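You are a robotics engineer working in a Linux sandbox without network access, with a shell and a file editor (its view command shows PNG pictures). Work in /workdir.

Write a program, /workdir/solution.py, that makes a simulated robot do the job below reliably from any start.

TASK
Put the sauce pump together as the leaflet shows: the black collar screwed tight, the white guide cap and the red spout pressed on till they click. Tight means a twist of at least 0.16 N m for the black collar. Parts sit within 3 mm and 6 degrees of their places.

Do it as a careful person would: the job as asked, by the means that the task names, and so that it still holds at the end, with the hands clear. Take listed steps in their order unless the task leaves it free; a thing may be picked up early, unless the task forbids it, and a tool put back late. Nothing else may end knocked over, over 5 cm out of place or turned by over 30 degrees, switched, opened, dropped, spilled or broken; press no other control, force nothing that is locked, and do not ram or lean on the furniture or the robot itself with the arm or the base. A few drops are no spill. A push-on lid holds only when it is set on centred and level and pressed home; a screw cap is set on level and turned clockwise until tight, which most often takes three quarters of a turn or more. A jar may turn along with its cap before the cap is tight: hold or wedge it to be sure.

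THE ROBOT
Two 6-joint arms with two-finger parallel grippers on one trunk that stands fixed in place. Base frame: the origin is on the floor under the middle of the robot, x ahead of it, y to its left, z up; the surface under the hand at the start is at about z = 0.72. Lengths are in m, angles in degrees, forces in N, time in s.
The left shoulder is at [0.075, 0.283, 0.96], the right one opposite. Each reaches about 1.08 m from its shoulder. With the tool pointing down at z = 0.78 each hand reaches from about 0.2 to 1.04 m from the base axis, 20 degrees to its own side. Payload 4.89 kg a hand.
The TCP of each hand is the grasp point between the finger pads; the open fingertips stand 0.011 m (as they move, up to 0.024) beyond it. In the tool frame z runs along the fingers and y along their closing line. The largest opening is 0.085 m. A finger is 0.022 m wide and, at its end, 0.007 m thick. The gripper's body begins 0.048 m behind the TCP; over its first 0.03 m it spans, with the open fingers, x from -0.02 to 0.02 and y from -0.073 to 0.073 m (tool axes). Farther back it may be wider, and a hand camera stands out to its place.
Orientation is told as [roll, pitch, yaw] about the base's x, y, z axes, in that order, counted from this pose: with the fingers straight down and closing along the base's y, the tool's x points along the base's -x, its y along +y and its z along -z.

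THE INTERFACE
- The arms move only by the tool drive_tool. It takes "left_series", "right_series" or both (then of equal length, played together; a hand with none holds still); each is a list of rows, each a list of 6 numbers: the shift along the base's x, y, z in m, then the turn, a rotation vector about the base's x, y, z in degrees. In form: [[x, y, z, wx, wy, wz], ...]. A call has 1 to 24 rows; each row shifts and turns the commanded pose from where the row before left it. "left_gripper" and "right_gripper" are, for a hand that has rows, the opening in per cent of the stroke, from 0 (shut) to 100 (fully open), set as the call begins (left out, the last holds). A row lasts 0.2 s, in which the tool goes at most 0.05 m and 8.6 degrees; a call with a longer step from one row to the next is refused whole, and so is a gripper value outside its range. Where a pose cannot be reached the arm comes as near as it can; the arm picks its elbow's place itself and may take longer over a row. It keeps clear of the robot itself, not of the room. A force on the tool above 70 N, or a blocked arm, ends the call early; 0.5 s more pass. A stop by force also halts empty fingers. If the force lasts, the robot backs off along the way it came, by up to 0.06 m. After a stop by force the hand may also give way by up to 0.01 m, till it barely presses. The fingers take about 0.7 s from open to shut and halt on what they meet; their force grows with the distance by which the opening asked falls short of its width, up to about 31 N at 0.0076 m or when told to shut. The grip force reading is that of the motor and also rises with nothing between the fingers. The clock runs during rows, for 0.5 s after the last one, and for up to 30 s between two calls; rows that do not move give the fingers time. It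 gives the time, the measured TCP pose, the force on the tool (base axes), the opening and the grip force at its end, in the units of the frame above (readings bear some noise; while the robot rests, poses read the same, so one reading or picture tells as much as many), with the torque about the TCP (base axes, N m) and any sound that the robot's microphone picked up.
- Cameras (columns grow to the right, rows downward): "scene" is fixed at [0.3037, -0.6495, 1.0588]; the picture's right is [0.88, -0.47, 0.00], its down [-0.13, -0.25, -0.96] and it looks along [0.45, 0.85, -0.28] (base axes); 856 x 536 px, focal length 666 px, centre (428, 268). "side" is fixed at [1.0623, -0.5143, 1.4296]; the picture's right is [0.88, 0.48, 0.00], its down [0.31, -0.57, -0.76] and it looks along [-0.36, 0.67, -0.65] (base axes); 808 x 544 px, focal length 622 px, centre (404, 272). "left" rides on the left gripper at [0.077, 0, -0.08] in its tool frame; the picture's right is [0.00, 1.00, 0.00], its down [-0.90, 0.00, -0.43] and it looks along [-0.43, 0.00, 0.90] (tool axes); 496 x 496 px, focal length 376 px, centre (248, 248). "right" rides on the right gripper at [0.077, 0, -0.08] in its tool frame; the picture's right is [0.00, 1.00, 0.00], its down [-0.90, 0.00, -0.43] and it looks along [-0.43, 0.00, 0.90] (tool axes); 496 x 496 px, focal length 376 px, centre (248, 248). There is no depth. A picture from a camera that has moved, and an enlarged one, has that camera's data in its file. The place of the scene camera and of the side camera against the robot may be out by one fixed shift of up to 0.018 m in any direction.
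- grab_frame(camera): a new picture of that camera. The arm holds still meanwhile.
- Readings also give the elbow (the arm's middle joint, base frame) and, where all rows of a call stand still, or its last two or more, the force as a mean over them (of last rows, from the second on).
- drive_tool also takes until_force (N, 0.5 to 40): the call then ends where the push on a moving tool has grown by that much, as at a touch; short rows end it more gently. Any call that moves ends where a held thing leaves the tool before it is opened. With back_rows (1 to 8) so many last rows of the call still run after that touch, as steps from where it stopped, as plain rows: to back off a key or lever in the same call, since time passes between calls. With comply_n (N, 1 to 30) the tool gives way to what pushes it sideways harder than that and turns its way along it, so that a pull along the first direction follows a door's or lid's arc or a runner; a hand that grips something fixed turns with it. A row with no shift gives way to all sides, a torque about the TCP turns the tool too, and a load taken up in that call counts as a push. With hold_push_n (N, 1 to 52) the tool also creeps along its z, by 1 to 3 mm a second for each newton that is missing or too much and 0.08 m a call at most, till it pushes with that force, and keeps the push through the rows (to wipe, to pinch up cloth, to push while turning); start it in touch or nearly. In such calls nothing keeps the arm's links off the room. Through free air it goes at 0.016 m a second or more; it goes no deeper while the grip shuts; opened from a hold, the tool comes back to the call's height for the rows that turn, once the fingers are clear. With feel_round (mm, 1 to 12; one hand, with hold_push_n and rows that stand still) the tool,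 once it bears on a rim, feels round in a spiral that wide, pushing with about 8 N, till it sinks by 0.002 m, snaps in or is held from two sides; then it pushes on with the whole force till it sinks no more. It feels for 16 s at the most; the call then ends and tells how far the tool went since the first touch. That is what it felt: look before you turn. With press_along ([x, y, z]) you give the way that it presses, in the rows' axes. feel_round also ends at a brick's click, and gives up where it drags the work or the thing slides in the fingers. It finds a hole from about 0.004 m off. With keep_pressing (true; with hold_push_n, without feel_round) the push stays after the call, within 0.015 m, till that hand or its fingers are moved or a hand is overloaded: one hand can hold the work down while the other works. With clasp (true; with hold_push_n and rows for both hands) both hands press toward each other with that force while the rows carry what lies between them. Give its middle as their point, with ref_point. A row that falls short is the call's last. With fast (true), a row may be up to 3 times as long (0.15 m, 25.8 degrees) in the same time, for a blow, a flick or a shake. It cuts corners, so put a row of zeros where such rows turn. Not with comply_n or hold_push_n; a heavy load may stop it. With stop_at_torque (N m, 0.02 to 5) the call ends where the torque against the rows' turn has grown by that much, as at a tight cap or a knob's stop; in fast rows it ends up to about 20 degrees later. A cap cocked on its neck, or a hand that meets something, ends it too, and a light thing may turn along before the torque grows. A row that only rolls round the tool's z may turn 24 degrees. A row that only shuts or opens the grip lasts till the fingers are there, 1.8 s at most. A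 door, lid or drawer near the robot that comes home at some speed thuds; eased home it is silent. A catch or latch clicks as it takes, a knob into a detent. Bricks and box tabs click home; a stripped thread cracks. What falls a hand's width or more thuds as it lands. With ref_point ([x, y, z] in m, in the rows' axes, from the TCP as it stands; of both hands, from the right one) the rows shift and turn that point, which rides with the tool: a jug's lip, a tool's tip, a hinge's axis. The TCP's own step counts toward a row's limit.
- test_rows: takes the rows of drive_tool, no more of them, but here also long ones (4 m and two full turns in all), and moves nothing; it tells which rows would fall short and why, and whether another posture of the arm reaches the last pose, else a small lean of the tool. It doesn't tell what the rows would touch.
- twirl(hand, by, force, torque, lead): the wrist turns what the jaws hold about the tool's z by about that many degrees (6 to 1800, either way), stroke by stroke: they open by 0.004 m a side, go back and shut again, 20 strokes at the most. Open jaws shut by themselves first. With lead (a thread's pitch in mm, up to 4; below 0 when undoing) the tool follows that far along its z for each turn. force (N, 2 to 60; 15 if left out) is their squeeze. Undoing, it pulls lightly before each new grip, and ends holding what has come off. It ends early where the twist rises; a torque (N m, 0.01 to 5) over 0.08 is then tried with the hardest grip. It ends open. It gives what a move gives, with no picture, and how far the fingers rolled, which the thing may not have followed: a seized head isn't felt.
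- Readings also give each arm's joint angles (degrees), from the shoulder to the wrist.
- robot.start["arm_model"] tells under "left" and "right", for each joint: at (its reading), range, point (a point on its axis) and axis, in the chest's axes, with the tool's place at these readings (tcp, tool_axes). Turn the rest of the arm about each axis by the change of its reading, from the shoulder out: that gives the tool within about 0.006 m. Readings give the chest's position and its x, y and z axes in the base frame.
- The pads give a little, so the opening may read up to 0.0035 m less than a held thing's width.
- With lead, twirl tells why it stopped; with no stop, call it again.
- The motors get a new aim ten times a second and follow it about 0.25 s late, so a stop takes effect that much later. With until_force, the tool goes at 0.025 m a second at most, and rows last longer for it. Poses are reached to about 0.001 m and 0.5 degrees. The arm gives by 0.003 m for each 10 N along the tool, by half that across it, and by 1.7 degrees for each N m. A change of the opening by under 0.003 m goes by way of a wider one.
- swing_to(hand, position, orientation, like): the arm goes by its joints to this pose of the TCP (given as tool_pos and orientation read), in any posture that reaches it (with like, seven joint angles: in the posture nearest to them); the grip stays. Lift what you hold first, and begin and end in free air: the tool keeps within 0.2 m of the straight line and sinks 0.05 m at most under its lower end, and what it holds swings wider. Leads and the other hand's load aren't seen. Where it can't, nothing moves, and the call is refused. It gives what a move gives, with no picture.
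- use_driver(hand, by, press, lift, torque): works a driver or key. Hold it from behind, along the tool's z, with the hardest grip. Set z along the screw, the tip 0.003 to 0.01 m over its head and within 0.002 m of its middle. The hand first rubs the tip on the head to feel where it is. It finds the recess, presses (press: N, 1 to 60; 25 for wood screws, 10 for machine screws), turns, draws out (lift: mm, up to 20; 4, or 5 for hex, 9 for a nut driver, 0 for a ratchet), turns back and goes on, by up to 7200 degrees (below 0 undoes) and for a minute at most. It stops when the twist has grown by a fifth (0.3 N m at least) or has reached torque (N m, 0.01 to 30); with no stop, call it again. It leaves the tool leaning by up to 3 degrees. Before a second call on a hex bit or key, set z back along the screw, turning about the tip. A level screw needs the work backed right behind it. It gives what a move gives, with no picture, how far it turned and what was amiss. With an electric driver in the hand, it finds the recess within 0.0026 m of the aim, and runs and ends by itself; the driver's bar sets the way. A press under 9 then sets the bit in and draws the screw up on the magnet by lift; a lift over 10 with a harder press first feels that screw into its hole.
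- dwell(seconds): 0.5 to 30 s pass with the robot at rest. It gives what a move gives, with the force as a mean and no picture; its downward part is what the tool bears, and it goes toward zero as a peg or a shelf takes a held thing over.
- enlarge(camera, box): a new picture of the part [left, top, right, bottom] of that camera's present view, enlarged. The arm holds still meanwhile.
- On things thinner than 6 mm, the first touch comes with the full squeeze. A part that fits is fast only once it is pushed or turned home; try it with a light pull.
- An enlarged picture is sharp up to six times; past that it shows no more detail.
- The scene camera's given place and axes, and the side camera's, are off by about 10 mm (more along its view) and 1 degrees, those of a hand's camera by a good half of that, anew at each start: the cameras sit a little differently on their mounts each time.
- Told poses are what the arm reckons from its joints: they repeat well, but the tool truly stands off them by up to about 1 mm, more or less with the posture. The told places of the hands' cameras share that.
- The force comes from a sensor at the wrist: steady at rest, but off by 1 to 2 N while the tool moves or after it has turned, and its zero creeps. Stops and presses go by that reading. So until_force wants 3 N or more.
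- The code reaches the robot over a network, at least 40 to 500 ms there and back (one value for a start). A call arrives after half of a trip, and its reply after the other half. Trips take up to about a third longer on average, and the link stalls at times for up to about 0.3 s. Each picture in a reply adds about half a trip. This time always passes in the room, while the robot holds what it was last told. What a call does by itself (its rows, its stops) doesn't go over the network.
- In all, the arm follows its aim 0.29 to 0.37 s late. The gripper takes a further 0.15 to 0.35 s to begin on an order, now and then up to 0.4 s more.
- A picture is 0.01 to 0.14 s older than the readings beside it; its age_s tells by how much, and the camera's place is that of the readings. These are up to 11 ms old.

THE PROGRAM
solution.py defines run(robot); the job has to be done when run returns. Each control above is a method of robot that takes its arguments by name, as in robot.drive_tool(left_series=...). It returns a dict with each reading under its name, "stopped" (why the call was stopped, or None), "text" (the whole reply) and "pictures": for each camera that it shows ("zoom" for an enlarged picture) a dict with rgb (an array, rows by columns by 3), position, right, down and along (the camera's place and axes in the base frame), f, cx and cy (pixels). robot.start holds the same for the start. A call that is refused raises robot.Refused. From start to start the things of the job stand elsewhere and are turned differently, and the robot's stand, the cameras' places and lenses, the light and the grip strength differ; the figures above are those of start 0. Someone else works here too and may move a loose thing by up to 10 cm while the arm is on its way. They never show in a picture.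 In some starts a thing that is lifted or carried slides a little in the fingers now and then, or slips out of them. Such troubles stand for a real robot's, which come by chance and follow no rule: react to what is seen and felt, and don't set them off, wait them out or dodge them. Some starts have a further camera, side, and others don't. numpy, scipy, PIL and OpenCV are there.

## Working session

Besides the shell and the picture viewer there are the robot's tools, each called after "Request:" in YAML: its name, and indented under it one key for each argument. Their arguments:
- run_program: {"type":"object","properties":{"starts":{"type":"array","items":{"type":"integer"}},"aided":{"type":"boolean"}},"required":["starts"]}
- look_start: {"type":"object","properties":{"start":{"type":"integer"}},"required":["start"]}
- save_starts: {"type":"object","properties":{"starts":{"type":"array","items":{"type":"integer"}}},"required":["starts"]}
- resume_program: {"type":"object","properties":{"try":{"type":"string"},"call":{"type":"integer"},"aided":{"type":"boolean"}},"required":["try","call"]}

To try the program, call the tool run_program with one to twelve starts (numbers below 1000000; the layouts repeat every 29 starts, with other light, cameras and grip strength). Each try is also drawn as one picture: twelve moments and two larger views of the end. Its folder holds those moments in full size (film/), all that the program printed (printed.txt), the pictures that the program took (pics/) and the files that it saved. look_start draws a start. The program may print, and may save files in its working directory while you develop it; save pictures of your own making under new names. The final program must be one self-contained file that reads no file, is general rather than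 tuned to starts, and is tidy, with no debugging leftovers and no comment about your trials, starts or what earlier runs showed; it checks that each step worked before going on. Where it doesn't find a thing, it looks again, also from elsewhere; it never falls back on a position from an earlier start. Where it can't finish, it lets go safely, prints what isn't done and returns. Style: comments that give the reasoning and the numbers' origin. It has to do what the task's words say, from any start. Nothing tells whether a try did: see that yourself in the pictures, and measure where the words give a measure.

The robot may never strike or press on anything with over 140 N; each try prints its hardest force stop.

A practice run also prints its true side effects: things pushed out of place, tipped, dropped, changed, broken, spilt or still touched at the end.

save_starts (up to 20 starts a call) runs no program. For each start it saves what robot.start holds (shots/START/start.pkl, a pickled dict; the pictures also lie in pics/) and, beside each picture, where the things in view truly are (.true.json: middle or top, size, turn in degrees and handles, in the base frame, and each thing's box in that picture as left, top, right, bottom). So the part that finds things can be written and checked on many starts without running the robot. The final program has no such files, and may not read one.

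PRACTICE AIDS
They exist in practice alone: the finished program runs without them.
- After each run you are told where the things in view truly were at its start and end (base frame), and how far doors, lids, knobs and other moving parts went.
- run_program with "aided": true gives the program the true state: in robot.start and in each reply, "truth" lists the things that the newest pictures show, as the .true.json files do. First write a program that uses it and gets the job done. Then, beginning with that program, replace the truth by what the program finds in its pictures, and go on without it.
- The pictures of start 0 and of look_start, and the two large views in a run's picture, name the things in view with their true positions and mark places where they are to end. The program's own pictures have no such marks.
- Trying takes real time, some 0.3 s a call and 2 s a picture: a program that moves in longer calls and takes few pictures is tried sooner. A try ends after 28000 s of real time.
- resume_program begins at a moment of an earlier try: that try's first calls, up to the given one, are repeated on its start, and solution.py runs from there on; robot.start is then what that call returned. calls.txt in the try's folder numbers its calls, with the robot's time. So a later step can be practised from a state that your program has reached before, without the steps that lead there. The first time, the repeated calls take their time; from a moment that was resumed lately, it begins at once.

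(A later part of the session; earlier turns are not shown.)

```bash
cd /workdir; cat src/c_views.py src/d_parts.py
```

```text
# ---------------------------------------------------------------- pictures

# The hand cameras' nominal place in the tool frame: its columns are right, down and along.
MOUNT = frame(np.array([[0, 1, 0], [-0.9026, 0, -0.4305], [-0.4305, 0, 0.9026]]).T, [0.077, 0, -0.08])
PICTURE, FOCAL = 496, 376.0


def look_up(image, uv):
    """The image's values at pixel places uv (any shape by 2); zero outside of it."""
    flat = (uv.reshape(-1, 2) - 0.5).astype(np.float32)
    padded = np.resize(flat, (-(-len(flat) // 1024) or 1, 1024, 2))
    values = cv2.remap(image, padded, None, cv2.INTER_LINEAR)
    return values.reshape(-1, *image.shape[2:])[:len(flat)].reshape(uv.shape[:-1] + image.shape[2:])


class View:
    """One picture of a hand camera, with the camera's true place and what stands in its way."""

    def __init__(self, picture, mount, blockers=()):
        axes = Rotation.from_matrix(np.array([picture[k] for k in ("right", "down", "along")]).T).as_matrix()
        self.tool = frame(axes, picture["position"]) @ inverse(MOUNT)
        self.pose = self.tool @ mount
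        self.eye = self.pose[:3, 3]
        self.rgb = picture["rgb"]
        self.size = np.array(self.rgb.shape[1::-1])
        self.f, self.centre = picture["f"], np.array([picture["cx"], picture["cy"]])
        self.blockers = [(shape, self.tool @ at) for shape, at in blockers]
        # Edges are measured in log brightness, which makes them alike in light and in shade.
        self.smooth = cv2.GaussianBlur(np.log(self.rgb.astype(np.float32) + 25), (0, 0), 0.9)
        self._grain = {}

    def project(self, points):
        p = apply(inverse(self.pose), points)
        return self.centre + self.f * p[..., :2] / np.maximum(p[..., 2:], 1e-3)

    def rays(self, uv):
        uv = np.asarray(uv, float)
        return np.concatenate([(uv - self.centre) / self.f, np.ones_like(uv[..., :1])], -1) @ self.pose[:3, :3].T

    def on_level(self, uv, z):
        rays = self.rays(uv)
        return self.eye + rays * ((z - self.eye[2]) / rays[..., 2:])

    def scale(self, point):
        """Pixels to the metre at this point."""
        return self.f / max((point - self.eye) @ self.pose[:3, 2], 0.02)

    def sees(self, points, others=(), border=3):
        """Which points lie in the picture and behind none of the others, (shape, pose) each."""
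        uv = self.project(points)
        seen = np.all((uv > border) & (uv < self.size - border), -1)
        ways = unit(points - self.eye)
        for grow, things in ((0.002, self.blockers), (-0.0003, others)):
            for shape, pose in things:
                middle = apply(pose, shape.middle) - self.eye
                near = seen & (middle @ middle - (ways @ middle) ** 2 < (shape.extent + 0.002) ** 2)
                if near.any():
                    back = inverse(pose)
                    seen[near] = ~shape.hides(apply(back, points[near]), apply(back, self.eye), grow)
        return seen

    def outline(self, shape, pose, pixels, others=()):
        """A shape's visible edge points, some pixels apart: in its frame, and their picture normals."""
        pitch = pixels / self.scale(apply(pose, shape.middle))
        points, tangents = shape.edges(apply(inverse(pose), self.eye), pitch)
        way = self.project(apply(pose, points + 1e-4 * tangents)) - self.project(apply(pose, points))
        seen = self.sees(apply(pose, points), others)
        return points[seen], unit(way[seen])[:, ::-1] * [1, -1]

    def grain(self, blur):
        """How clearly, and which way, an edge runs at each pixel: cosine and sine of twice its angle."""
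        blur = round(blur * 2) / 2
        if blur not in self._grain:
            dx, dy = (cv2.Sobel(self.smooth, -1, *d, scale=1 / 8) for d in ((1, 0), (0, 1)))
            xx, yy, xy = (dx * dx).sum(2), (dy * dy).sum(2), (dx * dy).sum(2)
            field = np.dstack([xx - yy, 2 * xy]) / (xx + yy + 0.04 ** 2)[..., None]
            self._grain[blur] = cv2.GaussianBlur(field, (0, 0), blur) if blur else field
        return self._grain[blur]

    def edge_match(self, uv, normals, blur=0.0):
        """From -1 to 1: how well the picture's edges at uv agree with these normals."""
        double = np.c_[normals[:, 0] ** 2 - normals[:, 1] ** 2, 2 * normals[:, 0] * normals[:, 1]]
        return np.sum(look_up(self.grain(blur), uv) * double, -1)

    def find_edges(self, uv, normals, reach):
        """For each point, the offset along its normal to the likeliest edge nearby, and its clearness."""
        steps = np.arange(-int(reach) - 3, int(reach) + 4)
        along = uv[:, None, None] + steps[None, :, None, None] * normals[:, None, None]
        along = along + np.array([-1.5, 0, 1.5])[:, None] * (normals[:, ::-1] * [1, -1])[:, None, None]
        colours = look_up(self.smooth, np.clip(along, 0.5, self.size - 0.5)).mean(2)
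        slope = np.linalg.norm(colours[:, 2:] - colours[:, :-2], axis=2) / 2
        before, here, after = slope[:, :-2], slope[:, 1:-1], slope[:, 2:]
        clear = here ** 2 / (here ** 2 + 0.04 ** 2) * ((here >= before) & (here > after))
        offset = steps[2:-2] + 0.5 * (before - after) / np.minimum(before - 2 * here + after, -1e-9)
        best = np.argmax(clear * here ** 0.3 * np.exp(-np.clip(offset / reach, -9, 9) ** 2), 1)
        rows = np.arange(len(uv))
        return np.clip(offset[rows, best], -reach - 2, reach + 2), clear[rows, best]


def fit_pose(shape, pose, views, freedom, reach, others=(), expected=None):
    """Moves a shape until its edges lie on those of the pictures.

    freedom holds the standard deviations of the three shifts (m) and three turns (degrees) about
    the expected pose, in the shape's axes; reach is how far (m) edges are first sought.
    Returns the pose and the share of the shape's visible edges that the pictures bear out."""
    expected = pose if expected is None else expected
    stiffness = 1 / np.maximum(np.r_[freedom[:3], np.radians(freedom[3:])], 1e-7)
    share = 0.0
    for shrink in (1, 1, 0.7, 0.5, 0.35, 0.25, 0.15, 0.1):
        slopes, offsets, weights, widths = [], [], [], []
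        for view in views:
            points, normals = view.outline(shape, pose, 4, others)
            if len(points) < 4:
                continue
            uv = view.project(apply(pose, points))
            pixels = max(reach * shrink * view.scale(apply(pose, shape.middle)), 1.8)
            offset, clear = view.find_edges(uv, normals, pixels)
            moved = [view.project(apply(nudged(pose, step), points)) for step in np.eye(6) * 1e-5]
            slopes.append(np.sum((np.array(moved) - uv) * normals, 2).T / 1e-5)
            offsets.append(offset)
            weights.append(clear)
            widths.append(np.full(len(uv), pixels / 2.5))
        if not slopes:
            return pose, 0.0
        slope, offset, clear, width = (np.concatenate(x) for x in (slopes, offsets, weights, widths))
        gap = inverse(pose) @ expected
        pull = np.r_[gap[:3, 3], Rotation.from_matrix(gap[:3, :3]).as_rotvec()]
        step = np.zeros(6)
        for _ in range(4):
            # Neighbouring edge points err alike, so each counts as a measurement of only 3 pixels.
            weight = clear / (1 + ((offset - slope @ step) / width) ** 2) ** 2 / np.maximum(width, 3) ** 2
            step = np.linalg.solve(slope.T @ (slope * weight[:, None]) + np.diag(stiffness ** 2),
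                                   slope.T @ (offset * weight) + stiffness ** 2 * pull)
        pose = nudged(pose, step)
        share = float(np.mean(clear * (np.abs(offset - slope @ step) < np.maximum(width * 1.5, 1.2))))
    return pose, share


def lattice(step, x, y, z=0.0):
    """Shifts on a grid of this step, out to x, y and z either way."""
    ticks = [np.arange(-int(half / step + 1e-6), int(half / step + 1e-6) + 1) * step for half in (x, y, z)]
    return np.stack(np.meshgrid(*ticks, indexing="ij"), -1).reshape(-1, 3)


def match_shifts(shape, pose, shifts, views, step, others=()):
    """How well the shape's edges match the pictures at each shift of a grid with this step."""
    total, count = np.zeros(len(shifts)), 1e-9
    for view in views:
        scale = view.scale(apply(pose, shape.middle))
        points, normals = view.outline(shape, pose, max(4, scale * shape.extent / 12), others)
        if len(points):
            blur = 0.35 * step * scale
            uv = view.project(apply(pose, points)[None] + shifts[:, None])
            total += view.edge_match(uv, normals, blur).sum(1) * np.hypot(1, blur / 2)
            count += len(points)
    return total / count


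def best_apart(scores, places, apart, count):
    """Indices of the best scores whose places lie apart from each other."""
    scores, chosen = np.array(scores, float), []
    while len(chosen) < count and np.isfinite(scores).any():
        chosen.append(int(np.argmax(scores)))
        scores[np.linalg.norm(places - places[chosen[-1]], axis=1) < apart] = -np.inf
    return chosen


def fit_widely(shape, pose, views, freedom, span, others, count=3):
    """fit_pose from the likeliest few of many starts, out to this span (m) and as far as the turns are free."""
    step = span / 5
    shifts = lattice(step, span, span, min(freedom[2], span) * 2 / 3)
    angle = min(np.degrees(2.5 * step / shape.extent), 12)
    turns = [np.eye(3)] + [turn(axis, sign * angle) for axis, free in zip(np.eye(3), freedom[3:]) if free > angle / 3
                           for sign in (-1, 1)]
    starts = np.array([pose @ frame(rotation, shape.middle - rotation @ shape.middle) for rotation in turns])
    scores = np.concatenate([match_shifts(shape, start, shifts, views, step, others) for start in starts])
    starts = np.repeat(starts, len(shifts), 0)
    starts[:, :3, 3] += np.tile(shifts, (len(turns), 1))
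    places = (starts[:, :3, :] @ np.c_[shape.middle + np.eye(3) * shape.extent, np.ones(3)].T).reshape(-1, 9)
    return [fit_pose(shape, starts[k], views, freedom, max(1.3 * step, 0.0012), others, pose)
            for k in best_apart(scores, places, 4 * step, count)]


def pad_edges():
    """The straight edges of the wide open finger pads, in the tool frame (measured on zoomed pictures)."""
    one = [((0.011, 0.0491, 0.005), (0.011, 0.0491, -0.025)), ((0.011, 0.0441, 0.005), (0.011, 0.0441, -0.025)),
           ((-0.011, 0.0426, 0.005), (-0.011, 0.0426, -0.025)), ((-0.005, 0.0426, 0.0113), (0.005, 0.0426, 0.0113)),
           ((0.0095, 0.0435, 0.00987), (0.0095, 0.048, 0.00987)), ((0.011, 0.0446, -0.02615), (0.011, 0.048, -0.02615))]
    return Shape([Box((0, 0, 0), (1e-3, 1e-3, 1e-3))], lines=one + [np.multiply(line, (1, -1, 1)) for line in one])


def measure_mount(pictures):
    """Where a hand camera truly sits on its tool, from pictures of its open fingers, and how sure that is."""
    views = [View(picture, MOUNT) for picture in pictures]
    for view in views:
        view.pose, view.eye = MOUNT, MOUNT[:3, 3]
    pads, shifts, fits = pad_edges(), lattice(0.002, 0.022, 0.022, 0.022), []
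    for k in best_apart(match_shifts(pads, np.eye(4), shifts, views, 0.002), shifts, 0.003, 12):
        near = shifts[k] + lattice(0.0005, 0.002, 0.002, 0.002)
        start = frame(origin=near[np.argmax(match_shifts(pads, np.eye(4), near, views, 0.0005))])
        fits.append(fit_pose(pads, start, views, [0.01] * 3 + [1] * 3, 0.001))
        if fits[-1][1] > 0.9:
            break
    pose, share = max(fits, key=lambda fit: fit[1])
    return inverse(pose) @ MOUNT, share


# ---------------------------------------------------------------- the things
# All sizes were measured on enlarged pictures. A thing's origin is the middle of its foot, z is up
# as it is fitted, and x points from the pot's axis to the cup's seat and along the spout.

def washer(radius, height, hole, chamfer, depth):
    return Shape([Tube(radius, 0, height - depth, hole), Tube(radius, 0, height, chamfer)],
                 [(radius, height), (chamfer, height), (hole, height - depth), (radius, 0), (chamfer, 0)],
                 rods=[(UP * 0, UP * height, radius)])


def board(half_x, half_y, pegs):
    """A green board with pegs, (x, y, radius, bore, height) each."""
    return Shape([Box((-half_x, -half_y, 0), (half_x, half_y, 0.008))]
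                 + [Tube(radius, 0, height, bore, frame(origin=(x, y, 0))) for x, y, radius, bore, height in pegs],
                 [(r, height, (x, y)) for x, y, radius, bore, height in pegs for r in (radius, bore) if r],
                 rectangle(-half_x, half_x, -half_y, half_y, 0.008))


def leaflet():
    """A sheet that leans back by 30 degrees on a stand; its origin is the middle of its front edge."""
    slope = frame(turn([1, 0, 0], 60))
    return Shape([Box((-0.2105, 0, -0.003), (0.2105, 0.305, 0), slope), Box((-0.2105, 0.01, 0), (0.2105, 0.193, 0.002)),
                  Box((-0.2105, 0.15, 0), (0.2105, 0.18, 0.24))],
                 lines=[apply(slope, line) for line in rectangle(-0.2105, 0.2105, 0.001, 0.305, 0)])


TABLE = 0.72
SHAPES = {
    "leaflet": leaflet(),
    "parts board": board(0.1095, 0.1497, [(0.0656, -0.1065, 0.009, 0.006, 0.0123), (0, 0.1054, 0.0172, 0.0132, 0.018),
                                          (-0.065, 0.1053, 0.0083, 0, 0.028)]),
    "lid board": board(0.0997, 0.1497, [(0.0447, 0.0808, 0.0207, 0.0168, 0.0327)]),
    "pot": Shape([Box((-0.06, s * 0.057, 0), (0.06, s * 0.06, 0.105)) for s in (-1, 1)]
                 + [Box((s * 0.057, -0.06, 0), (s * 0.06, 0.06, 0.105)) for s in (-1, 1)]
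                 + [Box((-0.068, -0.072, 0), (0.148, 0.072, 0.008)),
                    Tube(0.0303, 0, 0.013, 0.027, frame(origin=(0.109, 0, 0)))],
                 [(0.0303, 0.013, (0.109, 0)), (0.027, 0.013, (0.109, 0))],
                 rectangle(-0.06, 0.06, -0.06, 0.06, 0.105) + rectangle(-0.057, 0.057, -0.057, 0.057, 0.105)
                 + rectangle(-0.068, 0.148, -0.072, 0.072, 0.008)
                 + [((x, y, 0.01), (x, y, 0.105)) for x in (-0.06, 0.06) for y in (-0.06, 0.06)]),
    "lid": Shape([Box((-0.062, -0.062, 0.0086), (0.062, 0.062, 0.0106)), Box((-0.056, -0.056, 0), (0.056, 0.056, 0.009)),
                  Tube(0.021, 0.01, 0.0267, 0.0166), Tube(0.021, 0.01, 0.029, 0.0178)],
                 [(0.021, 0.029), (0.0178, 0.029), (0.0166, 0.0267), (0.021, 0.0106)],
                 rectangle(-0.062, 0.062, -0.062, 0.062, 0.0106), [(UP * 0.0106, UP * 0.029, 0.021)]),
    "barrel": Shape([Tube(0.016, 0.0045, 0.125, 0.0129), Tube(0.016, 0.0045, 0.126, 0.0136), Tube(0.012, 0, 0.006),
                     Tube(0.0205, 0.102, 0.105, 0.015)],
                    [(0.016, 0.126), (0.0136, 0.126), (0.0129, 0.125), (0.0205, 0.105), (0.0205, 0.102),
                     (0.016, 0.0045), (0.016, 0.105)],
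                    rods=[(UP * 0.0045, UP * 0.102, 0.016), (UP * 0.105, UP * 0.126, 0.016)]),
    "collar": washer(0.0264, 0.018, 0.0165, 0.0175, 0.001),
    "ball": Ball(0.008),
    "spring": Shape([Tube(0.0117, 0.0015, 0.0832, 0.0097), Tube(0.0108, 0, 0.002, 0.0106)],
                    [(0.0117, 0.0015), (0.0117, 0.0834), (0.0096, 0.083)], rods=[(UP * 0.0015, UP * 0.0834, 0.0117)]),
    "piston": Shape([Tube(0.0125, 0.002, 0.014), Tube(0.005, 0, 0.0705), Tube(0.0033, 0, 0.082)],
                    [(0.0125, 0.014), (0.0125, 0.002), (0.005, 0.014), (0.005, 0.0705), (0.0023, 0.083)],
                    rods=[(UP * 0.002, UP * 0.014, 0.0125), (UP * 0.014, UP * 0.0705, 0.005),
                          (UP * 0.0705, UP * 0.082, 0.0033)]),
    "cap": washer(0.0195, 0.013, 0.0054, 0.007, 0.0016),
    "ring": washer(0.012, 0.014, 0.0055, 0.0065, 0.001),
    "cup": Shape([Tube(0.0255, 0.0015, 0.03, 0.0224), Tube(0.024, 0, 0.003)],
                 [(0.0255, 0.03), (0.0224, 0.03), (0.0255, 0.0015), (0.0224, 0.003)],
                 rods=[(UP * 0.0015, UP * 0.03, 0.0255)]),
    "spout": Shape([Tube(0.019, 0, 0.023), Tube(0.015, 0, 0.027), Box((0.02, -0.0035, 0.012), (0.112, 0.0035, 0.0185)),
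                    Tube(0.004, 0, 0.015, at=frame(origin=(0.112, 0, 0)))],
                   [(0.019, 0.023), (0.019, 0), (0.015, 0.027)],
                   rods=[(UP * 0, UP * 0.023, 0.019), (np.array([0.02, 0, 0.016]), np.array([0.108, 0, 0.0146]), 0.0047)]),
}


class Step(NamedTuple):
    """How a part is held and where it goes. Heights are those of its foot over the pot's."""
    width: float        # between the fingers
    grips: tuple        # heights on the part at which to grip it; only the first serves for fitting it
    period: int         # degrees after which it looks the same again, 0 if it is round
    lean: int           # how far the hand may lean against its axis while fitting it
    mate: str           # what it has to line up with
    entry: float        # where it first meets its mate
    home: float         # where it belongs
    drop: float = 0     # how far it has to fall there, because the fingers cannot follow it into the barrel
    across: float = 0   # how far from the pot's axis it belongs


STEPS = {
    "lid": Step(0.042, (0.0226,), 90, 45, "pot", 0.105, 0.0964),
    "barrel": Step(0.032, (0.117, 0.085, 0.06), 0, 15, "lid", 0.1254, 0.0235),
    "collar": Step(0.053, (0.0095,), 0, 0, "barrel", 0.1495, 0.115),
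    "ball": Step(0.016, (0.008,), 0, 30, "barrel", 0.1495, 0.03, drop=0.119),
    "spring": Step(0.0235, (0.075, 0.045), 0, 15, "barrel", 0.1495, 0.0315, drop=0.06),
    "piston": Step(0.010, (0.062, 0.035), 0, 15, "barrel", 0.1495, 0.1167),
    "cap": Step(0.039, (0.0075,), 0, 15, "piston", 0.2, 0.142),
    "ring": Step(0.024, (0.0075,), 0, 15, "piston", 0.2, 0.155),
    "cup": Step(0.051, (0.021,), 0, 45, "pot", 0.013, 0.01, across=0.109),
    "spout": Step(0.038, (0.012,), 360, 15, "piston", 0.2, 0.1875),
}
THREAD_START, THREAD_PITCH = 0.1236, 3      # the collar's height when it is set on, and mm to the turn
TIGHT = 0.25                                # N m: half as much again as the 0.16 asked for
```

```bash
cd /workdir; cat src/e_arm.py src/f_plan.py
```

```text
# ---------------------------------------------------------------- one arm

class Trouble(Exception):
    """Something did not go as it should; the step is begun again after a new look."""


class NoWay(Trouble):
    """An arm cannot get to a pose; nothing has moved."""


class Unseen(Trouble):
    """A picture does not show a thing where it should be."""


def fingertip(opening):
    """How far the fingertips stand beyond the TCP: they swing on 57.5 mm links, from 11 mm to 24 mm."""
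    return np.sqrt(0.0575 ** 2 - (opening / 2 - 0.0057) ** 2) - 0.0327


def fingers(opening):
    """The fingers as they stand in the hand camera's way: (shape, pose in the tool frame) each."""
    w, tip = opening / 2, fingertip(opening)
    finger = Shape([Box((-x, w + y0, tip - z0), (x, w + y1, tip - z1))
                    for x, y0, y1, z0, z1 in ((0.0095, 0.002, 0.006, 0.0015, 0.04), (0.008, 0.005, 0.013, 0.012, 0.04),
                                              (0.012, 0.003, 0.032, 0.035, 0.08))])
    return [(finger, frame(turn(UP, angle))) for angle in (0, 180)]


def hand_balls(opening, closing=None):
    """The hand as balls (x, y, z, radius) in the tool frame, with what it sweeps in closing."""
    closing = opening if closing is None else closing
    w, tip = opening / 2, fingertip(closing)
    half = [(x, y, tip - back, 0) for x in (-0.011, -0.004, 0.004, 0.011)
            for y in (closing / 2 + 0.002, w + 0.007) for back in (0, 0.006, 0.013, 0.022, 0.034)]
    half += [(x, w + 0.002, tip, 0) for x in (-0.011, 0, 0.011)]
    for s in (-1, 1):
        half += [(s * 0.003, w + 0.008, tip - 0.018, 0.005), (s * 0.002, w + 0.009, tip - 0.03, 0.007),
                 (s * 0.01, w + 0.008, tip - 0.045, 0.008), (s * 0.004, w + 0.024, tip - 0.051, 0.01),
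                 (s * 0.006, 0.051 + 0.2 * w, -0.07, 0.014)]
    half += [(0, 0.015, -0.068, 0.02), (0, 0.035, -0.08, 0.02)]
    body = [(0, 0, -0.115, 0.043), (0, 0, -0.15, 0.045), (0, 0, -0.19, 0.05), (0, 0, -0.24, 0.06),
            (0.05, 0, -0.115, 0.025), (0.08, 0, -0.09, 0.027)]
    return np.vstack([half, np.multiply(half, (1, -1, 1, 1)), body])


def placed(poses, balls):
    """Balls given in the tool frame, at each of these tool poses."""
    centres = balls[:, :3] @ np.swapaxes(poses[..., :3, :3], -1, -2) + poses[..., None, :3, 3]
    return np.concatenate([centres, np.broadcast_to(balls[:, 3:], centres.shape[:-1] + (1,))], -1)


def straight(a, b, step=0.045):
    """Poses from a (left out) to b, a row apart: at most this step and 8 degrees."""
    row = difference(a, b)
    count = int(np.ceil(max(np.linalg.norm(row[:3]) / step, np.linalg.norm(row[3:]) / 8, 0.1)))
    return [frame(Rotation.from_rotvec(row[3:] * share, degrees=True).as_matrix() @ a[:3, :3],
                  a[:3, 3] + row[:3] * share) for share in np.arange(1, count + 1) / count]


class Arm:
    def __init__(self, robot, hand):
        self.robot, self.hand = robot, hand
        self.kinematics = Kinematics(robot.start, hand)
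        self.mount, self.mount_share = MOUNT, 0.0
        self.load = None        # the name of the part in the fingers
        self.held = None        # and its pose in the tool frame
        self.heard = ""         # the sounds since this was last cleared
        self.note(robot.start)

    def note(self, reply):
        def read(key):
            return np.array(reply[f"{self.hand}_{key}"])

        axes = Rotation.from_euler("xyz", read("orientation"), degrees=True).as_matrix() @ TOOL_DOWN
        self.pose = frame(axes, read("tool_pos"))
        self.joints = read("joint angles")[Kinematics.JOINTS]
        self.opening, self.force, self.torque = float(read("opening")), read("ft_force"), read("torque")
        self.heard += str(reply.get("heard") or "")
        return reply

    def drive(self, rows, opening=None, **options):
        """Sends the rows. Tells whether a stop that the options ask for ended them; other stops are trouble."""
        if opening is not None:
            options[f"{self.hand}_gripper"] = float(np.clip(opening / 0.085, 0, 1) * 100)
        for first in range(0, len(rows), 24):
            options[f"{self.hand}_series"] = np.array(rows[first:first + 24], float).tolist()
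            stopped = self.note(self.robot.drive_tool(**options))["stopped"]
            if self.load and self.opening < STEPS[self.load].width - 0.005:
                name, self.load = self.load, None
                raise Trouble(f"the {name} slipped out of the fingers")
            if stopped and "as was asked" in stopped:
                return True
            if stopped:
                raise Trouble(f"the {self.hand} hand stopped: {stopped}")
        return False

    def follow(self, poses, **options):
        return self.drive([difference(a, b) for a, b in zip([self.pose] + poses, poses)], **options)

    def move(self, goal, step=0.045, **options):
        return self.follow(straight(self.pose, goal, step), **options)

    def touch(self, goal, force=5):
        """Goes slowly to the goal, and tells whether it met something on the way."""
        return self.move(goal, 0.005, until_force=force)

    def settle(self, goal):
        """Takes out most of the millimetre by which a move may miss its goal."""
        for _ in range(3):
            miss = difference(self.pose, goal)
            if np.linalg.norm(miss[:3]) < 0.0003 and np.linalg.norm(miss[3:]) < 0.25:
                break
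            self.move(goal, 0.01)

    def open_to(self, opening):
        self.drive([np.zeros(6)], opening)

    def release(self, opening):
        self.load = None
        self.open_to(opening)

    def look(self, around=None, margin=0.012):
        """A view of the hand's camera: all of it, or enlarged around some points."""
        blockers = fingers(self.opening)
        if around is None:
            blockers += [(SHAPES[self.load], self.held)] if self.load else []
            return View(self.robot.grab_frame(camera=self.hand)["pictures"][self.hand], self.mount, blockers)
        p = apply(inverse(self.pose @ self.mount), around)
        depth = np.maximum(p[:, 2:], 0.03)
        uv = np.clip(PICTURE / 2 + FOCAL * p[:, :2] / depth, 0, PICTURE)
        # An enlarged picture is sharp down to a sixth of the whole.
        side = int(np.clip(np.ptp(uv, axis=0).max() + 2 * FOCAL * margin / depth.mean(), PICTURE / 6 + 1, PICTURE))
        left, top = (int(x) for x in np.clip((uv.max(0) + uv.min(0) - side) / 2, 0, PICTURE - side))
        reply = self.robot.enlarge(camera=self.hand, box=[left, top, left + side, top + side])
        return View(reply["pictures"]["zoom"], self.mount, blockers)

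    def calibrate(self):
        """Finds the camera's true place on the hand from the wide open fingers; keeps the surest result."""
        half = PICTURE // 2
        mount, share = measure_mount([self.robot.enlarge(camera=self.hand, box=[left, half, left + half, PICTURE])
                                      ["pictures"]["zoom"] for left in (0, half)])
        if share > self.mount_share:
            self.mount, self.mount_share = mount, share

    def facing(self, position, lean=0, roll=0):
        """The tool pose at this position that leans away from the shoulder, with the camera rolled from that side."""
        outward = turn(UP, bearing(np.array(position) - self.kinematics.base))
        return frame(outward @ turn([0, 1, 0], -lean) @ turn(UP, roll) @ TOOL_DOWN, position)

    def joint_points(self, joints):
        """Where the shoulder, the elbow and the wrist's joints are (n by 5 by 3)."""
        moved = self.kinematics.link_poses(joints)[:, 1:]
        return np.einsum("njab,jb->nja", moved[..., :3, :3], self.kinematics.points[1:]) + moved[..., :3, 3]

    def balls(self, poses, joints, hand):
        """The hand's balls at these tool poses, with more for the wrist and the forearm."""
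        p = self.joint_points(joints)
        centres = np.stack([p[:, 2], p[:, 3], 0.25 * p[:, 1] + 0.75 * p[:, 2], 0.5 * p[:, 1] + 0.5 * p[:, 2]], 1)
        return np.concatenate([placed(poses, hand), np.dstack([centres, np.full(centres.shape[:2], 0.065)])], 1)

    def body(self, pose):
        """The arm with its tool at this pose, as a shape in the base frame for the other arm to keep clear of."""
        p = list(self.joint_points(self.kinematics.solve(pose))[0]) + [apply(pose, (0, 0, -0.01))]
        return Shape([Tube(0.08, -0.03, np.linalg.norm(b - a) + 0.03, at=frame(align(UP, b - a), a))
                      for a, b in zip(p, p[1:])] + [Tube(0.11, -0.13, -0.05, at=pose)])


# ---------------------------------------------------------------- planning

TRUNK = (Shape([Box((-0.3, -0.3, 0), (0.17, 0.3, 1.05))]), np.eye(4))
OVER_PARTS = TABLE + 0.15       # the tallest loose part, the barrel on a board, reaches 0.134
ROOM = 0.015                    # how far the arm keeps from things in passing
HOVER = 0.06                    # how far back from a part the hand stands to look at it
TURNS = np.arange(0, 360, 15)


def clearance(balls, things):
    """The least gap between each set of balls (... by n by 4) and the table or the things, (shape, pose) each."""
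    centres, radii = balls[..., :3], balls[..., 3]
    gaps = centres[..., 2] - TABLE - radii
    for shape, pose in things:
        near = np.linalg.norm(centres - apply(pose, shape.middle), axis=-1) - radii < shape.extent + 0.03
        if near.any():
            gaps[near] = np.minimum(gaps[near], shape.distance(apply(inverse(pose), centres[near])) - radii[near])
    return gaps.min(-1)


def load_balls(name, held):
    """A held part as balls in the tool frame."""
    shape = SHAPES[name]
    step = max(0.006, shape.extent / 8)
    points = shape.middle + lattice(step, *np.ptp(shape.corners, axis=0) / 2)
    points = np.vstack([points[shape.distance(points) < step / 2], shape.corners])
    return np.c_[apply(held, points), np.zeros(len(points))]


def route(arm, goal, things, opening):
    """Poses from where the arm is to the goal: up, across by its joints, and down, clear of the things."""
    kinematics = arm.kinematics
    hand = hand_balls(max(opening, arm.opening), min(opening, arm.opening))
    if arm.load:
        hand = np.vstack([hand, load_balls(arm.load, arm.held)])

    def lowest(poses):
        balls = placed(poses, hand)
        return (balls[..., 2] - balls[..., 3]).min(-1)

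    def gaps_along(stations):
        """The clearance every 12 mm of the way; none at all if the arm cannot go it."""
        poses = np.array(stations[:1] + [pose for a, b in zip(stations, stations[1:]) for pose in straight(a, b, 0.012)])
        joints = kinematics.solve(poses)
        if kinematics.margin(joints[1:]).min() < 0 or np.abs(np.diff(joints, axis=0)).max() > 30:
            return np.array([0, -np.inf])
        return clearance(arm.balls(poses, np.nan_to_num(joints), hand), things)

    def raised(pose, level):
        """The end of the roomiest way up to this level: it slants near tall things and at the end of the reach."""
        rise, best = max(0.001, level - lowest(pose)), (np.inf, None)
        for slant, angle in [(0, 0)] + [(slant, angle) for slant in (0.2, 0.5, 1) for angle in range(0, 360, 45)]:
            if best[0] > slant / 5:
                end = shifted(pose, rise * (UP + slant * heading(angle)))
                gaps = gaps_along([pose, end])
                cost = slant / 5 + np.sum((np.maximum(ROOM - gaps[1:], 0) / ROOM) ** 2)
                if gaps.min() > min(gaps[0] - 0.0015, 0.003) and gaps[-1] > ROOM and cost < best[0]:
                    best = cost, end
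        return best[1]

    gaps = gaps_along([arm.pose, goal])
    if np.linalg.norm(difference(arm.pose, goal)[:3]) < 0.15 and gaps.min() > min(gaps[0] - 0.002, gaps[-1] - 0.002, ROOM):
        return straight(arm.pose, goal)
    for level in OVER_PARTS + np.arange(0, 0.3, 0.03):
        a, b = raised(arm.pose, level), raised(goal, level)
        if a is not None and b is not None:
            fine = kinematics.forward(np.linspace(*kinematics.solve([a, b]), 200))
            rows = np.array([difference(p, q) for p, q in zip(fine, fine[1:])])
            used = np.cumsum(np.maximum(np.linalg.norm(rows[:, :3], axis=1) / 0.04, np.linalg.norm(rows[:, 3:], axis=1) / 7.2))
            across = [a] + list(fine[1:-1][np.diff(np.floor(used)) > 0]) + [b]
            if lowest(fine).min() > OVER_PARTS - 0.01 and gaps_along(across).min() > ROOM:
                stations = [arm.pose] + across + [goal]
                return [pose for p, q in zip(stations, stations[1:]) for pose in straight(p, q)]
    raise NoWay(f"the {arm.hand} arm has no free way")


def holds(name):
    """The ways to hold a part, best first: a cost, whether it serves for fitting, and the part's pose in the tool."""
    step, found = STEPS[name], []
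    for height in step.grips:
        for lean in (0, -15, 15, -30, 30, -45, 45, -60, 60, -90, 90):
            for depth in (0.014, 0.01, 0.0075, 0.0055, 0.004) + (0.0025,) * (abs(lean) >= 30):
                # A leaning hand reaches a low part only with the lower corner of its pads.
                aside = np.sign(lean) * 1.5 * max(0, 0.0075 - depth)
                contact = frame(turn([0, 1, 0], lean) @ TOOL_DOWN, (aside, 0, fingertip(step.width) - depth))
                found.append((abs(lean) / 15 + 150 * (0.014 - depth), height == step.grips[0] and abs(lean) <= step.lean,
                              contact @ frame(origin=-UP * height)))
    return sorted(found, key=lambda hold: hold[0])


def spun(pose, degrees):
    """The pose turned about its own z by each of these angles."""
    return np.array([pose @ frame(turn(UP, angle)) for angle in degrees])


def rate(arm, tools, shifts, hand, things):
    """The cost of each tool pose, infinite if it cannot be had, and its joints.

    shifts (n by k by 3) lead from the poses to others on the way there, which have to be free too."""
    poses = np.repeat(tools[:, None], shifts.shape[1] + 1, 1)
    poses[:, 1:, :3, 3] += shifts
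    joints = arm.kinematics.solve(poses).reshape(len(tools), -1, 6)
    margin = arm.kinematics.margin(joints.reshape(-1, 6)).reshape(len(tools), -1).min(1)
    costs, able = np.full(len(tools), np.inf), margin > 3
    if able.any():
        balls = arm.balls(poses[able].reshape(-1, 4, 4), joints[able].reshape(-1, 6), hand)
        gaps = clearance(balls, things).reshape(able.sum(), -1)
        # The fingertips may end just over the surface; on the way there, 6 mm all round is ample.
        crowding = 600 * np.maximum(0.006 - gaps[:, 1:].min(1), 0)
        costs[able] = np.where(gaps.min(1) > 0.0012, crowding + np.maximum(20 - margin[able], 0) / 10, np.inf)
    return costs, np.nan_to_num(joints[:, 0])


def rate_picks(arm, name, tools, pose, spare, things):
    """Rates tool poses for gripping a part, coming along the fingers with them this much wider than it."""
    width = STEPS[name].width
    hand = hand_balls(width + spare, width)
    shifts = -tools[:, None, :3, 2] * np.array([0.004, 0.015, 0.035, HOVER, 0])[:, None]
    shifts[:, -1] = UP * 0.02
    costs, joints = rate(arm, tools, shifts, hand, things)
    costs[clearance(placed(tools, hand), [(SHAPES[name], pose)]) < 0.0008] = np.inf
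    return costs, joints


def rate_places(arm, name, tools, rise, things):
    """Rates tool poses for letting go of a part, coming straight down from this far above."""
    width = STEPS[name].width
    shifts = np.tile(np.outer([0.004, 0.02, rise / 2, rise], UP), (len(tools), 1, 1))
    return rate(arm, tools, shifts, hand_balls(width + 0.01, width), things)


def effort(a, b):
    """The cost of going from one set of joints to another."""
    return np.abs(a - b).max(-1) / 240
```

```bash
cd /workdir; cat src/g_scene.py
```

```text
# ---------------------------------------------------------------- finding things

CELL = 0.004
CELLS = np.stack(np.meshgrid(np.arange(0.2, 1.3, CELL), np.arange(-0.55, 0.8, CELL), indexing="ij"), -1)

def coloured(name, *colours):
    return [(colour, solid) for colour, solid in zip(colours, SHAPES[name].solids) if colour]


# Which colour shows where on each thing, in the order of the search: large and gaudy things come
# first, and what has been found is left out of the pictures in which the rest is sought.
COLOURS = {
    "leaflet": coloured("leaflet", "print") + coloured("leaflet", "grey"),
    "parts board": coloured("parts board", "green"),
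    "lid board": coloured("lid board", "green"),
    "pot": [("grey", Box((-0.058, -0.058, 0.1), (0.058, 0.058, 0.105))),
            ("dark", Box((0.07, -0.07, 0.004), (0.146, 0.07, 0.008)))],
    "lid": coloured("lid", "grey"),
    "spout": coloured("spout", "red", None, "red"),
    "cup": coloured("cup", "red"),
    "ring": coloured("ring", "yellow"),
    "piston": coloured("piston", "blue", "grey") + coloured("piston", "blue"),
    "barrel": coloured("barrel", "pale"),
    "collar": coloured("collar", "dark"),
    "cap": coloured("cap", "pale"),
    "spring": coloured("spring", "grey"),
    "ball": coloured("ball", "grey"),
}
LYING = {"barrel": 0.018, "spring": 0.0117, "piston": 0.0125}       # how high their axes are when they lie


def paint(chart, points, value):
    """Fills the outline of these points, as seen from above, on a chart of the table."""
    cells = np.round((points[:, :2] - CELLS[0, 0]) / CELL).astype(np.int32)
    cv2.fillConvexPoly(chart, cv2.convexHull(np.ascontiguousarray(cells[:, ::-1])), value)


def height_map(things):
    """A chart of how high the things reach over the table."""
    tops = np.zeros(CELLS.shape[:2], np.float32)
    solids = [apply(pose, solid.corners()) for shape, pose in things for solid in shape.solids]
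    for corners in sorted(solids, key=lambda corners: corners[:, 2].max()):
        paint(tops, corners, float(corners[:, 2].max() - TABLE))
    return tops


def colour_maps(views):
    """For the views of one camera: how much each pixel has of each colour, from 0 to 255."""
    def ramp(x, none, full):
        return np.clip((x - none) / (full - none), 0, 1)

    logs = np.log(np.array([cv2.GaussianBlur(view.rgb, (0, 0), 0.8) for view in views], np.float32) + 8)
    logs[..., ::2] -= logs[..., 1:2]
    # The green of the boards takes out the camera's cast and gain. The limits lie midway between
    # the log ratios of red and of blue to green that the things have under neutral light.
    board_green = np.array([-0.35, 0, -0.16], np.float32)
    greens = logs[(logs[..., 0] < -0.2) & (logs[..., 2] < 0)]
    logs -= np.median(greens, 0) - board_green if len(greens) > 1000 else [0, np.median(logs[..., 1]), 0]
    maps = []
    for red, light, blue in np.moveaxis(logs, -1, 1):
        grey = ramp(np.hypot(red - 0.01, blue + 0.02), 0.2, 0.1)
        lines = cv2.blur(ramp(np.abs(cv2.Laplacian(light, -1)), 0.03, 0.1), (25, 25))
        shares = dict(print=ramp(lines, 0.02, 0.1) * cv2.blur(grey, (7, 7)), grey=grey, dark=grey * ramp(light, -0.15, -0.45), pale=grey * ramp(light, -0.45, -0.15),
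                      red=ramp(red, 0.35, 0.55), yellow=ramp(-blue, 0.45, 0.6) * ramp(red, 0.5, 0.4),
                      blue=ramp(blue - red, 0.35, 0.5), green=ramp(np.hypot(red + 0.35, blue + 0.16), 0.22, 0.12),
                      wood=ramp(np.hypot(red - 0.16, blue + 0.3), 0.17, 0.1))
        maps.append({colour: (255 * share).astype(np.uint8) for colour, share in shares.items()})
    return maps


def postures(name):
    """The ways in which a thing can rest on a level, each with the turns that make it look different."""
    if name not in STEPS:
        return [(frame(turn(UP, angle)), np.arange(0, 180, 5)) for angle in (0, 180)]
    found = [(np.eye(4), np.arange(0, STEPS[name].period or 1, 10))]
    if name in LYING:
        found.append((frame(turn([0, 1, 0], 90), (-SHAPES[name].middle[2], 0, LYING[name])), np.arange(0, 360, 10)))
    return found


def freedom_of(name):
    """How far off a first estimate of a loose part may be. It may lean on a board's edge."""
    tilt = 0 if name == "ball" else 9
    return [0.01, 0.01, 0.004, tilt, tilt, 5 if STEPS[name].period else 0]


def template(name, pose):
    """Points in a thing, which should show its colours, and beside it, which should not: (colour, weight, points)."""
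    shape, random, found = SHAPES[name], np.random.default_rng(0), []
    for colour, solid in COLOURS[name]:
        corners = solid.corners()
        cloud = random.uniform(corners.min(0), corners.max(0), (20000, 3))
        inside = apply(pose, cloud[solid.distance(cloud) < 0.001][:3000])
        beside = inside + random.uniform(-1, 1, inside.shape) * [1, 1, 0] * (0.012 + shape.extent / 10)
        beside = beside[~shape.hides(apply(inverse(pose), beside - UP), apply(inverse(pose), pose[:3, 3] + 99 * UP), 0.003)]
        found += [(colour, sign / len(COLOURS[name]), points) for sign, points in ((1, inside), (-1.5 if name == "ball" else -1, beside))]
    return found


class Search:
    """Finds things in views from above: their colours suggest places, their edges decide between them."""

    LAYER = 0.006

    def __init__(self, cameras):
        self.views = [view for views in cameras for view in views]
        self.colours = [maps for views in cameras if views for maps in colour_maps(views)]
        self.free = [np.full(view.rgb.shape[:2], 255, np.uint8) for view in self.views]
        self.known, self.charts = [], {}
        for view, free in zip(self.views, self.free):
            for shape, pose in view.blockers:
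                self.cover(view, free, shape, pose, 14)
        # The table is the outline of the largest stretch of wood and boards.
        top = ndimage.binary_opening(self.chart("wood", 0) + self.chart("green", 0) > 45, iterations=2)
        labels = ndimage.label(ndimage.binary_dilation(top, iterations=4))[0] * top
        self.table = np.zeros(top.shape, np.uint8)
        if top.any():
            paint(self.table, CELLS[labels == np.argmax(np.bincount(labels[top]))], 1)
        self.table = cv2.dilate(self.table, np.ones((7, 7)))

    @staticmethod
    def cover(view, free, shape, pose, border):
        for solid in shape.solids:
            hull = cv2.convexHull(np.clip(view.project(apply(pose, solid.corners())), -1e4, 1e4).astype(np.int32))
            cv2.fillConvexPoly(free, hull, 0)
            cv2.polylines(free, [hull], True, 0, border)

    def know(self, name, pose):
        self.known.append((SHAPES[name], pose))
        if "board" not in name:
            self.charts = {}
            for view, free in zip(self.views, self.free):
                self.cover(view, free, SHAPES[name], pose, 4)

    def share(self, colour, sample):
        """The share of the views that see a colour at some places; sample(view, image) looks those up."""
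        seen, free = (sum(sample(view, image).astype(np.float32) for view, image in zip(self.views, images))
                      for images in ([maps[colour] & free for maps, free in zip(self.colours, self.free)], self.free))
        return seen / (free + 80)       # a place that hardly any view sees counts for little

    def chart(self, colour, layer):
        """That share in per cent, for each cell at this height over the table."""
        def from_above(view, image):
            lens = np.array([[view.f, 0, view.centre[0] - 0.5], [0, view.f, view.centre[1] - 0.5], [0, 0, 1]])
            return cv2.warpPerspective(image, lens @ inverse(view.pose)[:3] @ plane, CELLS.shape[1::-1],
                                       flags=cv2.INTER_NEAREST | cv2.WARP_INVERSE_MAP)

        if (colour, layer) not in self.charts:
            plane = np.array([[0, CELL, CELLS[0, 0, 0]], [CELL, 0, CELLS[0, 0, 1]],
                              [0, 0, TABLE + layer * self.LAYER], [0, 0, 1]])
            self.charts[colour, layer] = (100 * self.share(colour, from_above)).astype(np.int16)
        return self.charts[colour, layer]

    def votes(self, patches, pose):
        """For each cell, how well the colours suit a template that is shifted there from this pose."""
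        score = np.zeros(CELLS.shape[:2], np.float32)
        for colour, weight, points in patches:
            total, points = np.zeros(score.shape, np.int16), points[:int(70 * abs(weight))]
            for i, j, layer in np.round(apply(pose, points) / [CELL, CELL, self.LAYER]).astype(int):
                chart = self.chart(colour, layer)[max(i, 0):i if i < 0 else None, max(j, 0):j if j < 0 else None]
                total[max(-i, 0):max(-i, 0) + chart.shape[0], max(-j, 0):max(-j, 0) + chart.shape[1]] += chart
            score += total * np.float32(weight / len(points) / 100)
        return score

    def suggest(self, name, posture, turns, count):
        """The poses in this posture that the colours speak for most, and how much."""
        shape, patches, scores, poses = SHAPES[name], template(name, posture), [], []
        tops = height_map([(thing, pose) for thing, pose in self.known if thing.middle[2] < 0.02])
        for angle in turns:
            turned = frame(turn(UP, angle), UP * 0.004 * (name in STEPS))      # on the table or on a board
            score = self.votes(patches, turned) * self.table * (name in STEPS or tops == 0)
            for _ in range(count if len(turns) == 1 else 2):
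                i, j = np.unravel_index(np.argmax(score), score.shape)
                scores.append(float(score[i, j]))
                level = (min(tops[i, j], 0.012) - 0.004) * (name in STEPS)
                poses.append(shifted(turned @ posture, np.r_[CELLS[i, j], TABLE + level]))
                cv2.circle(score, (int(j), int(i)), int(shape.extent / CELL), 0, -1)
        marks = shape.middle + np.array([UP, [name not in STEPS or STEPS[name].period == 360, 0, 0]]) * shape.extent / 2
        places = np.array([apply(pose, marks).ravel() for pose in poses])
        return [(scores[k], poses[k]) for k in best_apart(scores, places, shape.extent, count)]

    def suits(self, name, pose):
        """From 0 to 1: how well the colours suit a thing at this pose."""
        return sum(weight * self.share(colour, lambda view, image: look_up(image, view.project(points))).mean()
                   for colour, weight, points in template(name, pose))

    def find(self, name, earlier, doubts):
        """The pose that a thing most likely has, or None. Each doubt is a place where a close look failed."""
        shape, fits = SHAPES[name], []
        freedom = freedom_of(name) if name in STEPS else [0.02, 0.02, 0.0005, 0.1, 0.1, 5]

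        def fit(pose):
            worth = [view.sees(apply(pose, shape.corners), self.known).mean() * view.scale(pose[:3, 3]) for view in self.views]
            views = [self.views[k] for k in np.argsort(worth)[-6:] if worth[k]]
            for found, share in fit_widely(shape, pose, views, freedom, 0.006 + shape.extent / 10, self.known, 2):
                colour = self.suits(name, found)
                doubt = sum(np.linalg.norm(apply(found, shape.middle) - place) < 0.02 for place in doubts)
                if share > 0.28 and colour > 0.12:
                    fits.append((share + colour - 0.2 * doubt, found))

        hints = [hint for posture, turns in postures(name) for hint in self.suggest(name, posture, turns, 4 if name in STEPS else 2)]
        for score, pose in hints:
            if score > max(score for score, _ in hints) - 0.2 - 0.1 * len(doubts):
                fit(pose)
        if earlier is not None:
            fit(earlier)
        if fits and name not in STEPS:      # a large thing may lie farther from its hint than one fit reaches
            fit(max(fits, key=lambda found: found[0])[1])
        return max(fits, key=lambda found: found[0])[1] if fits else None
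```

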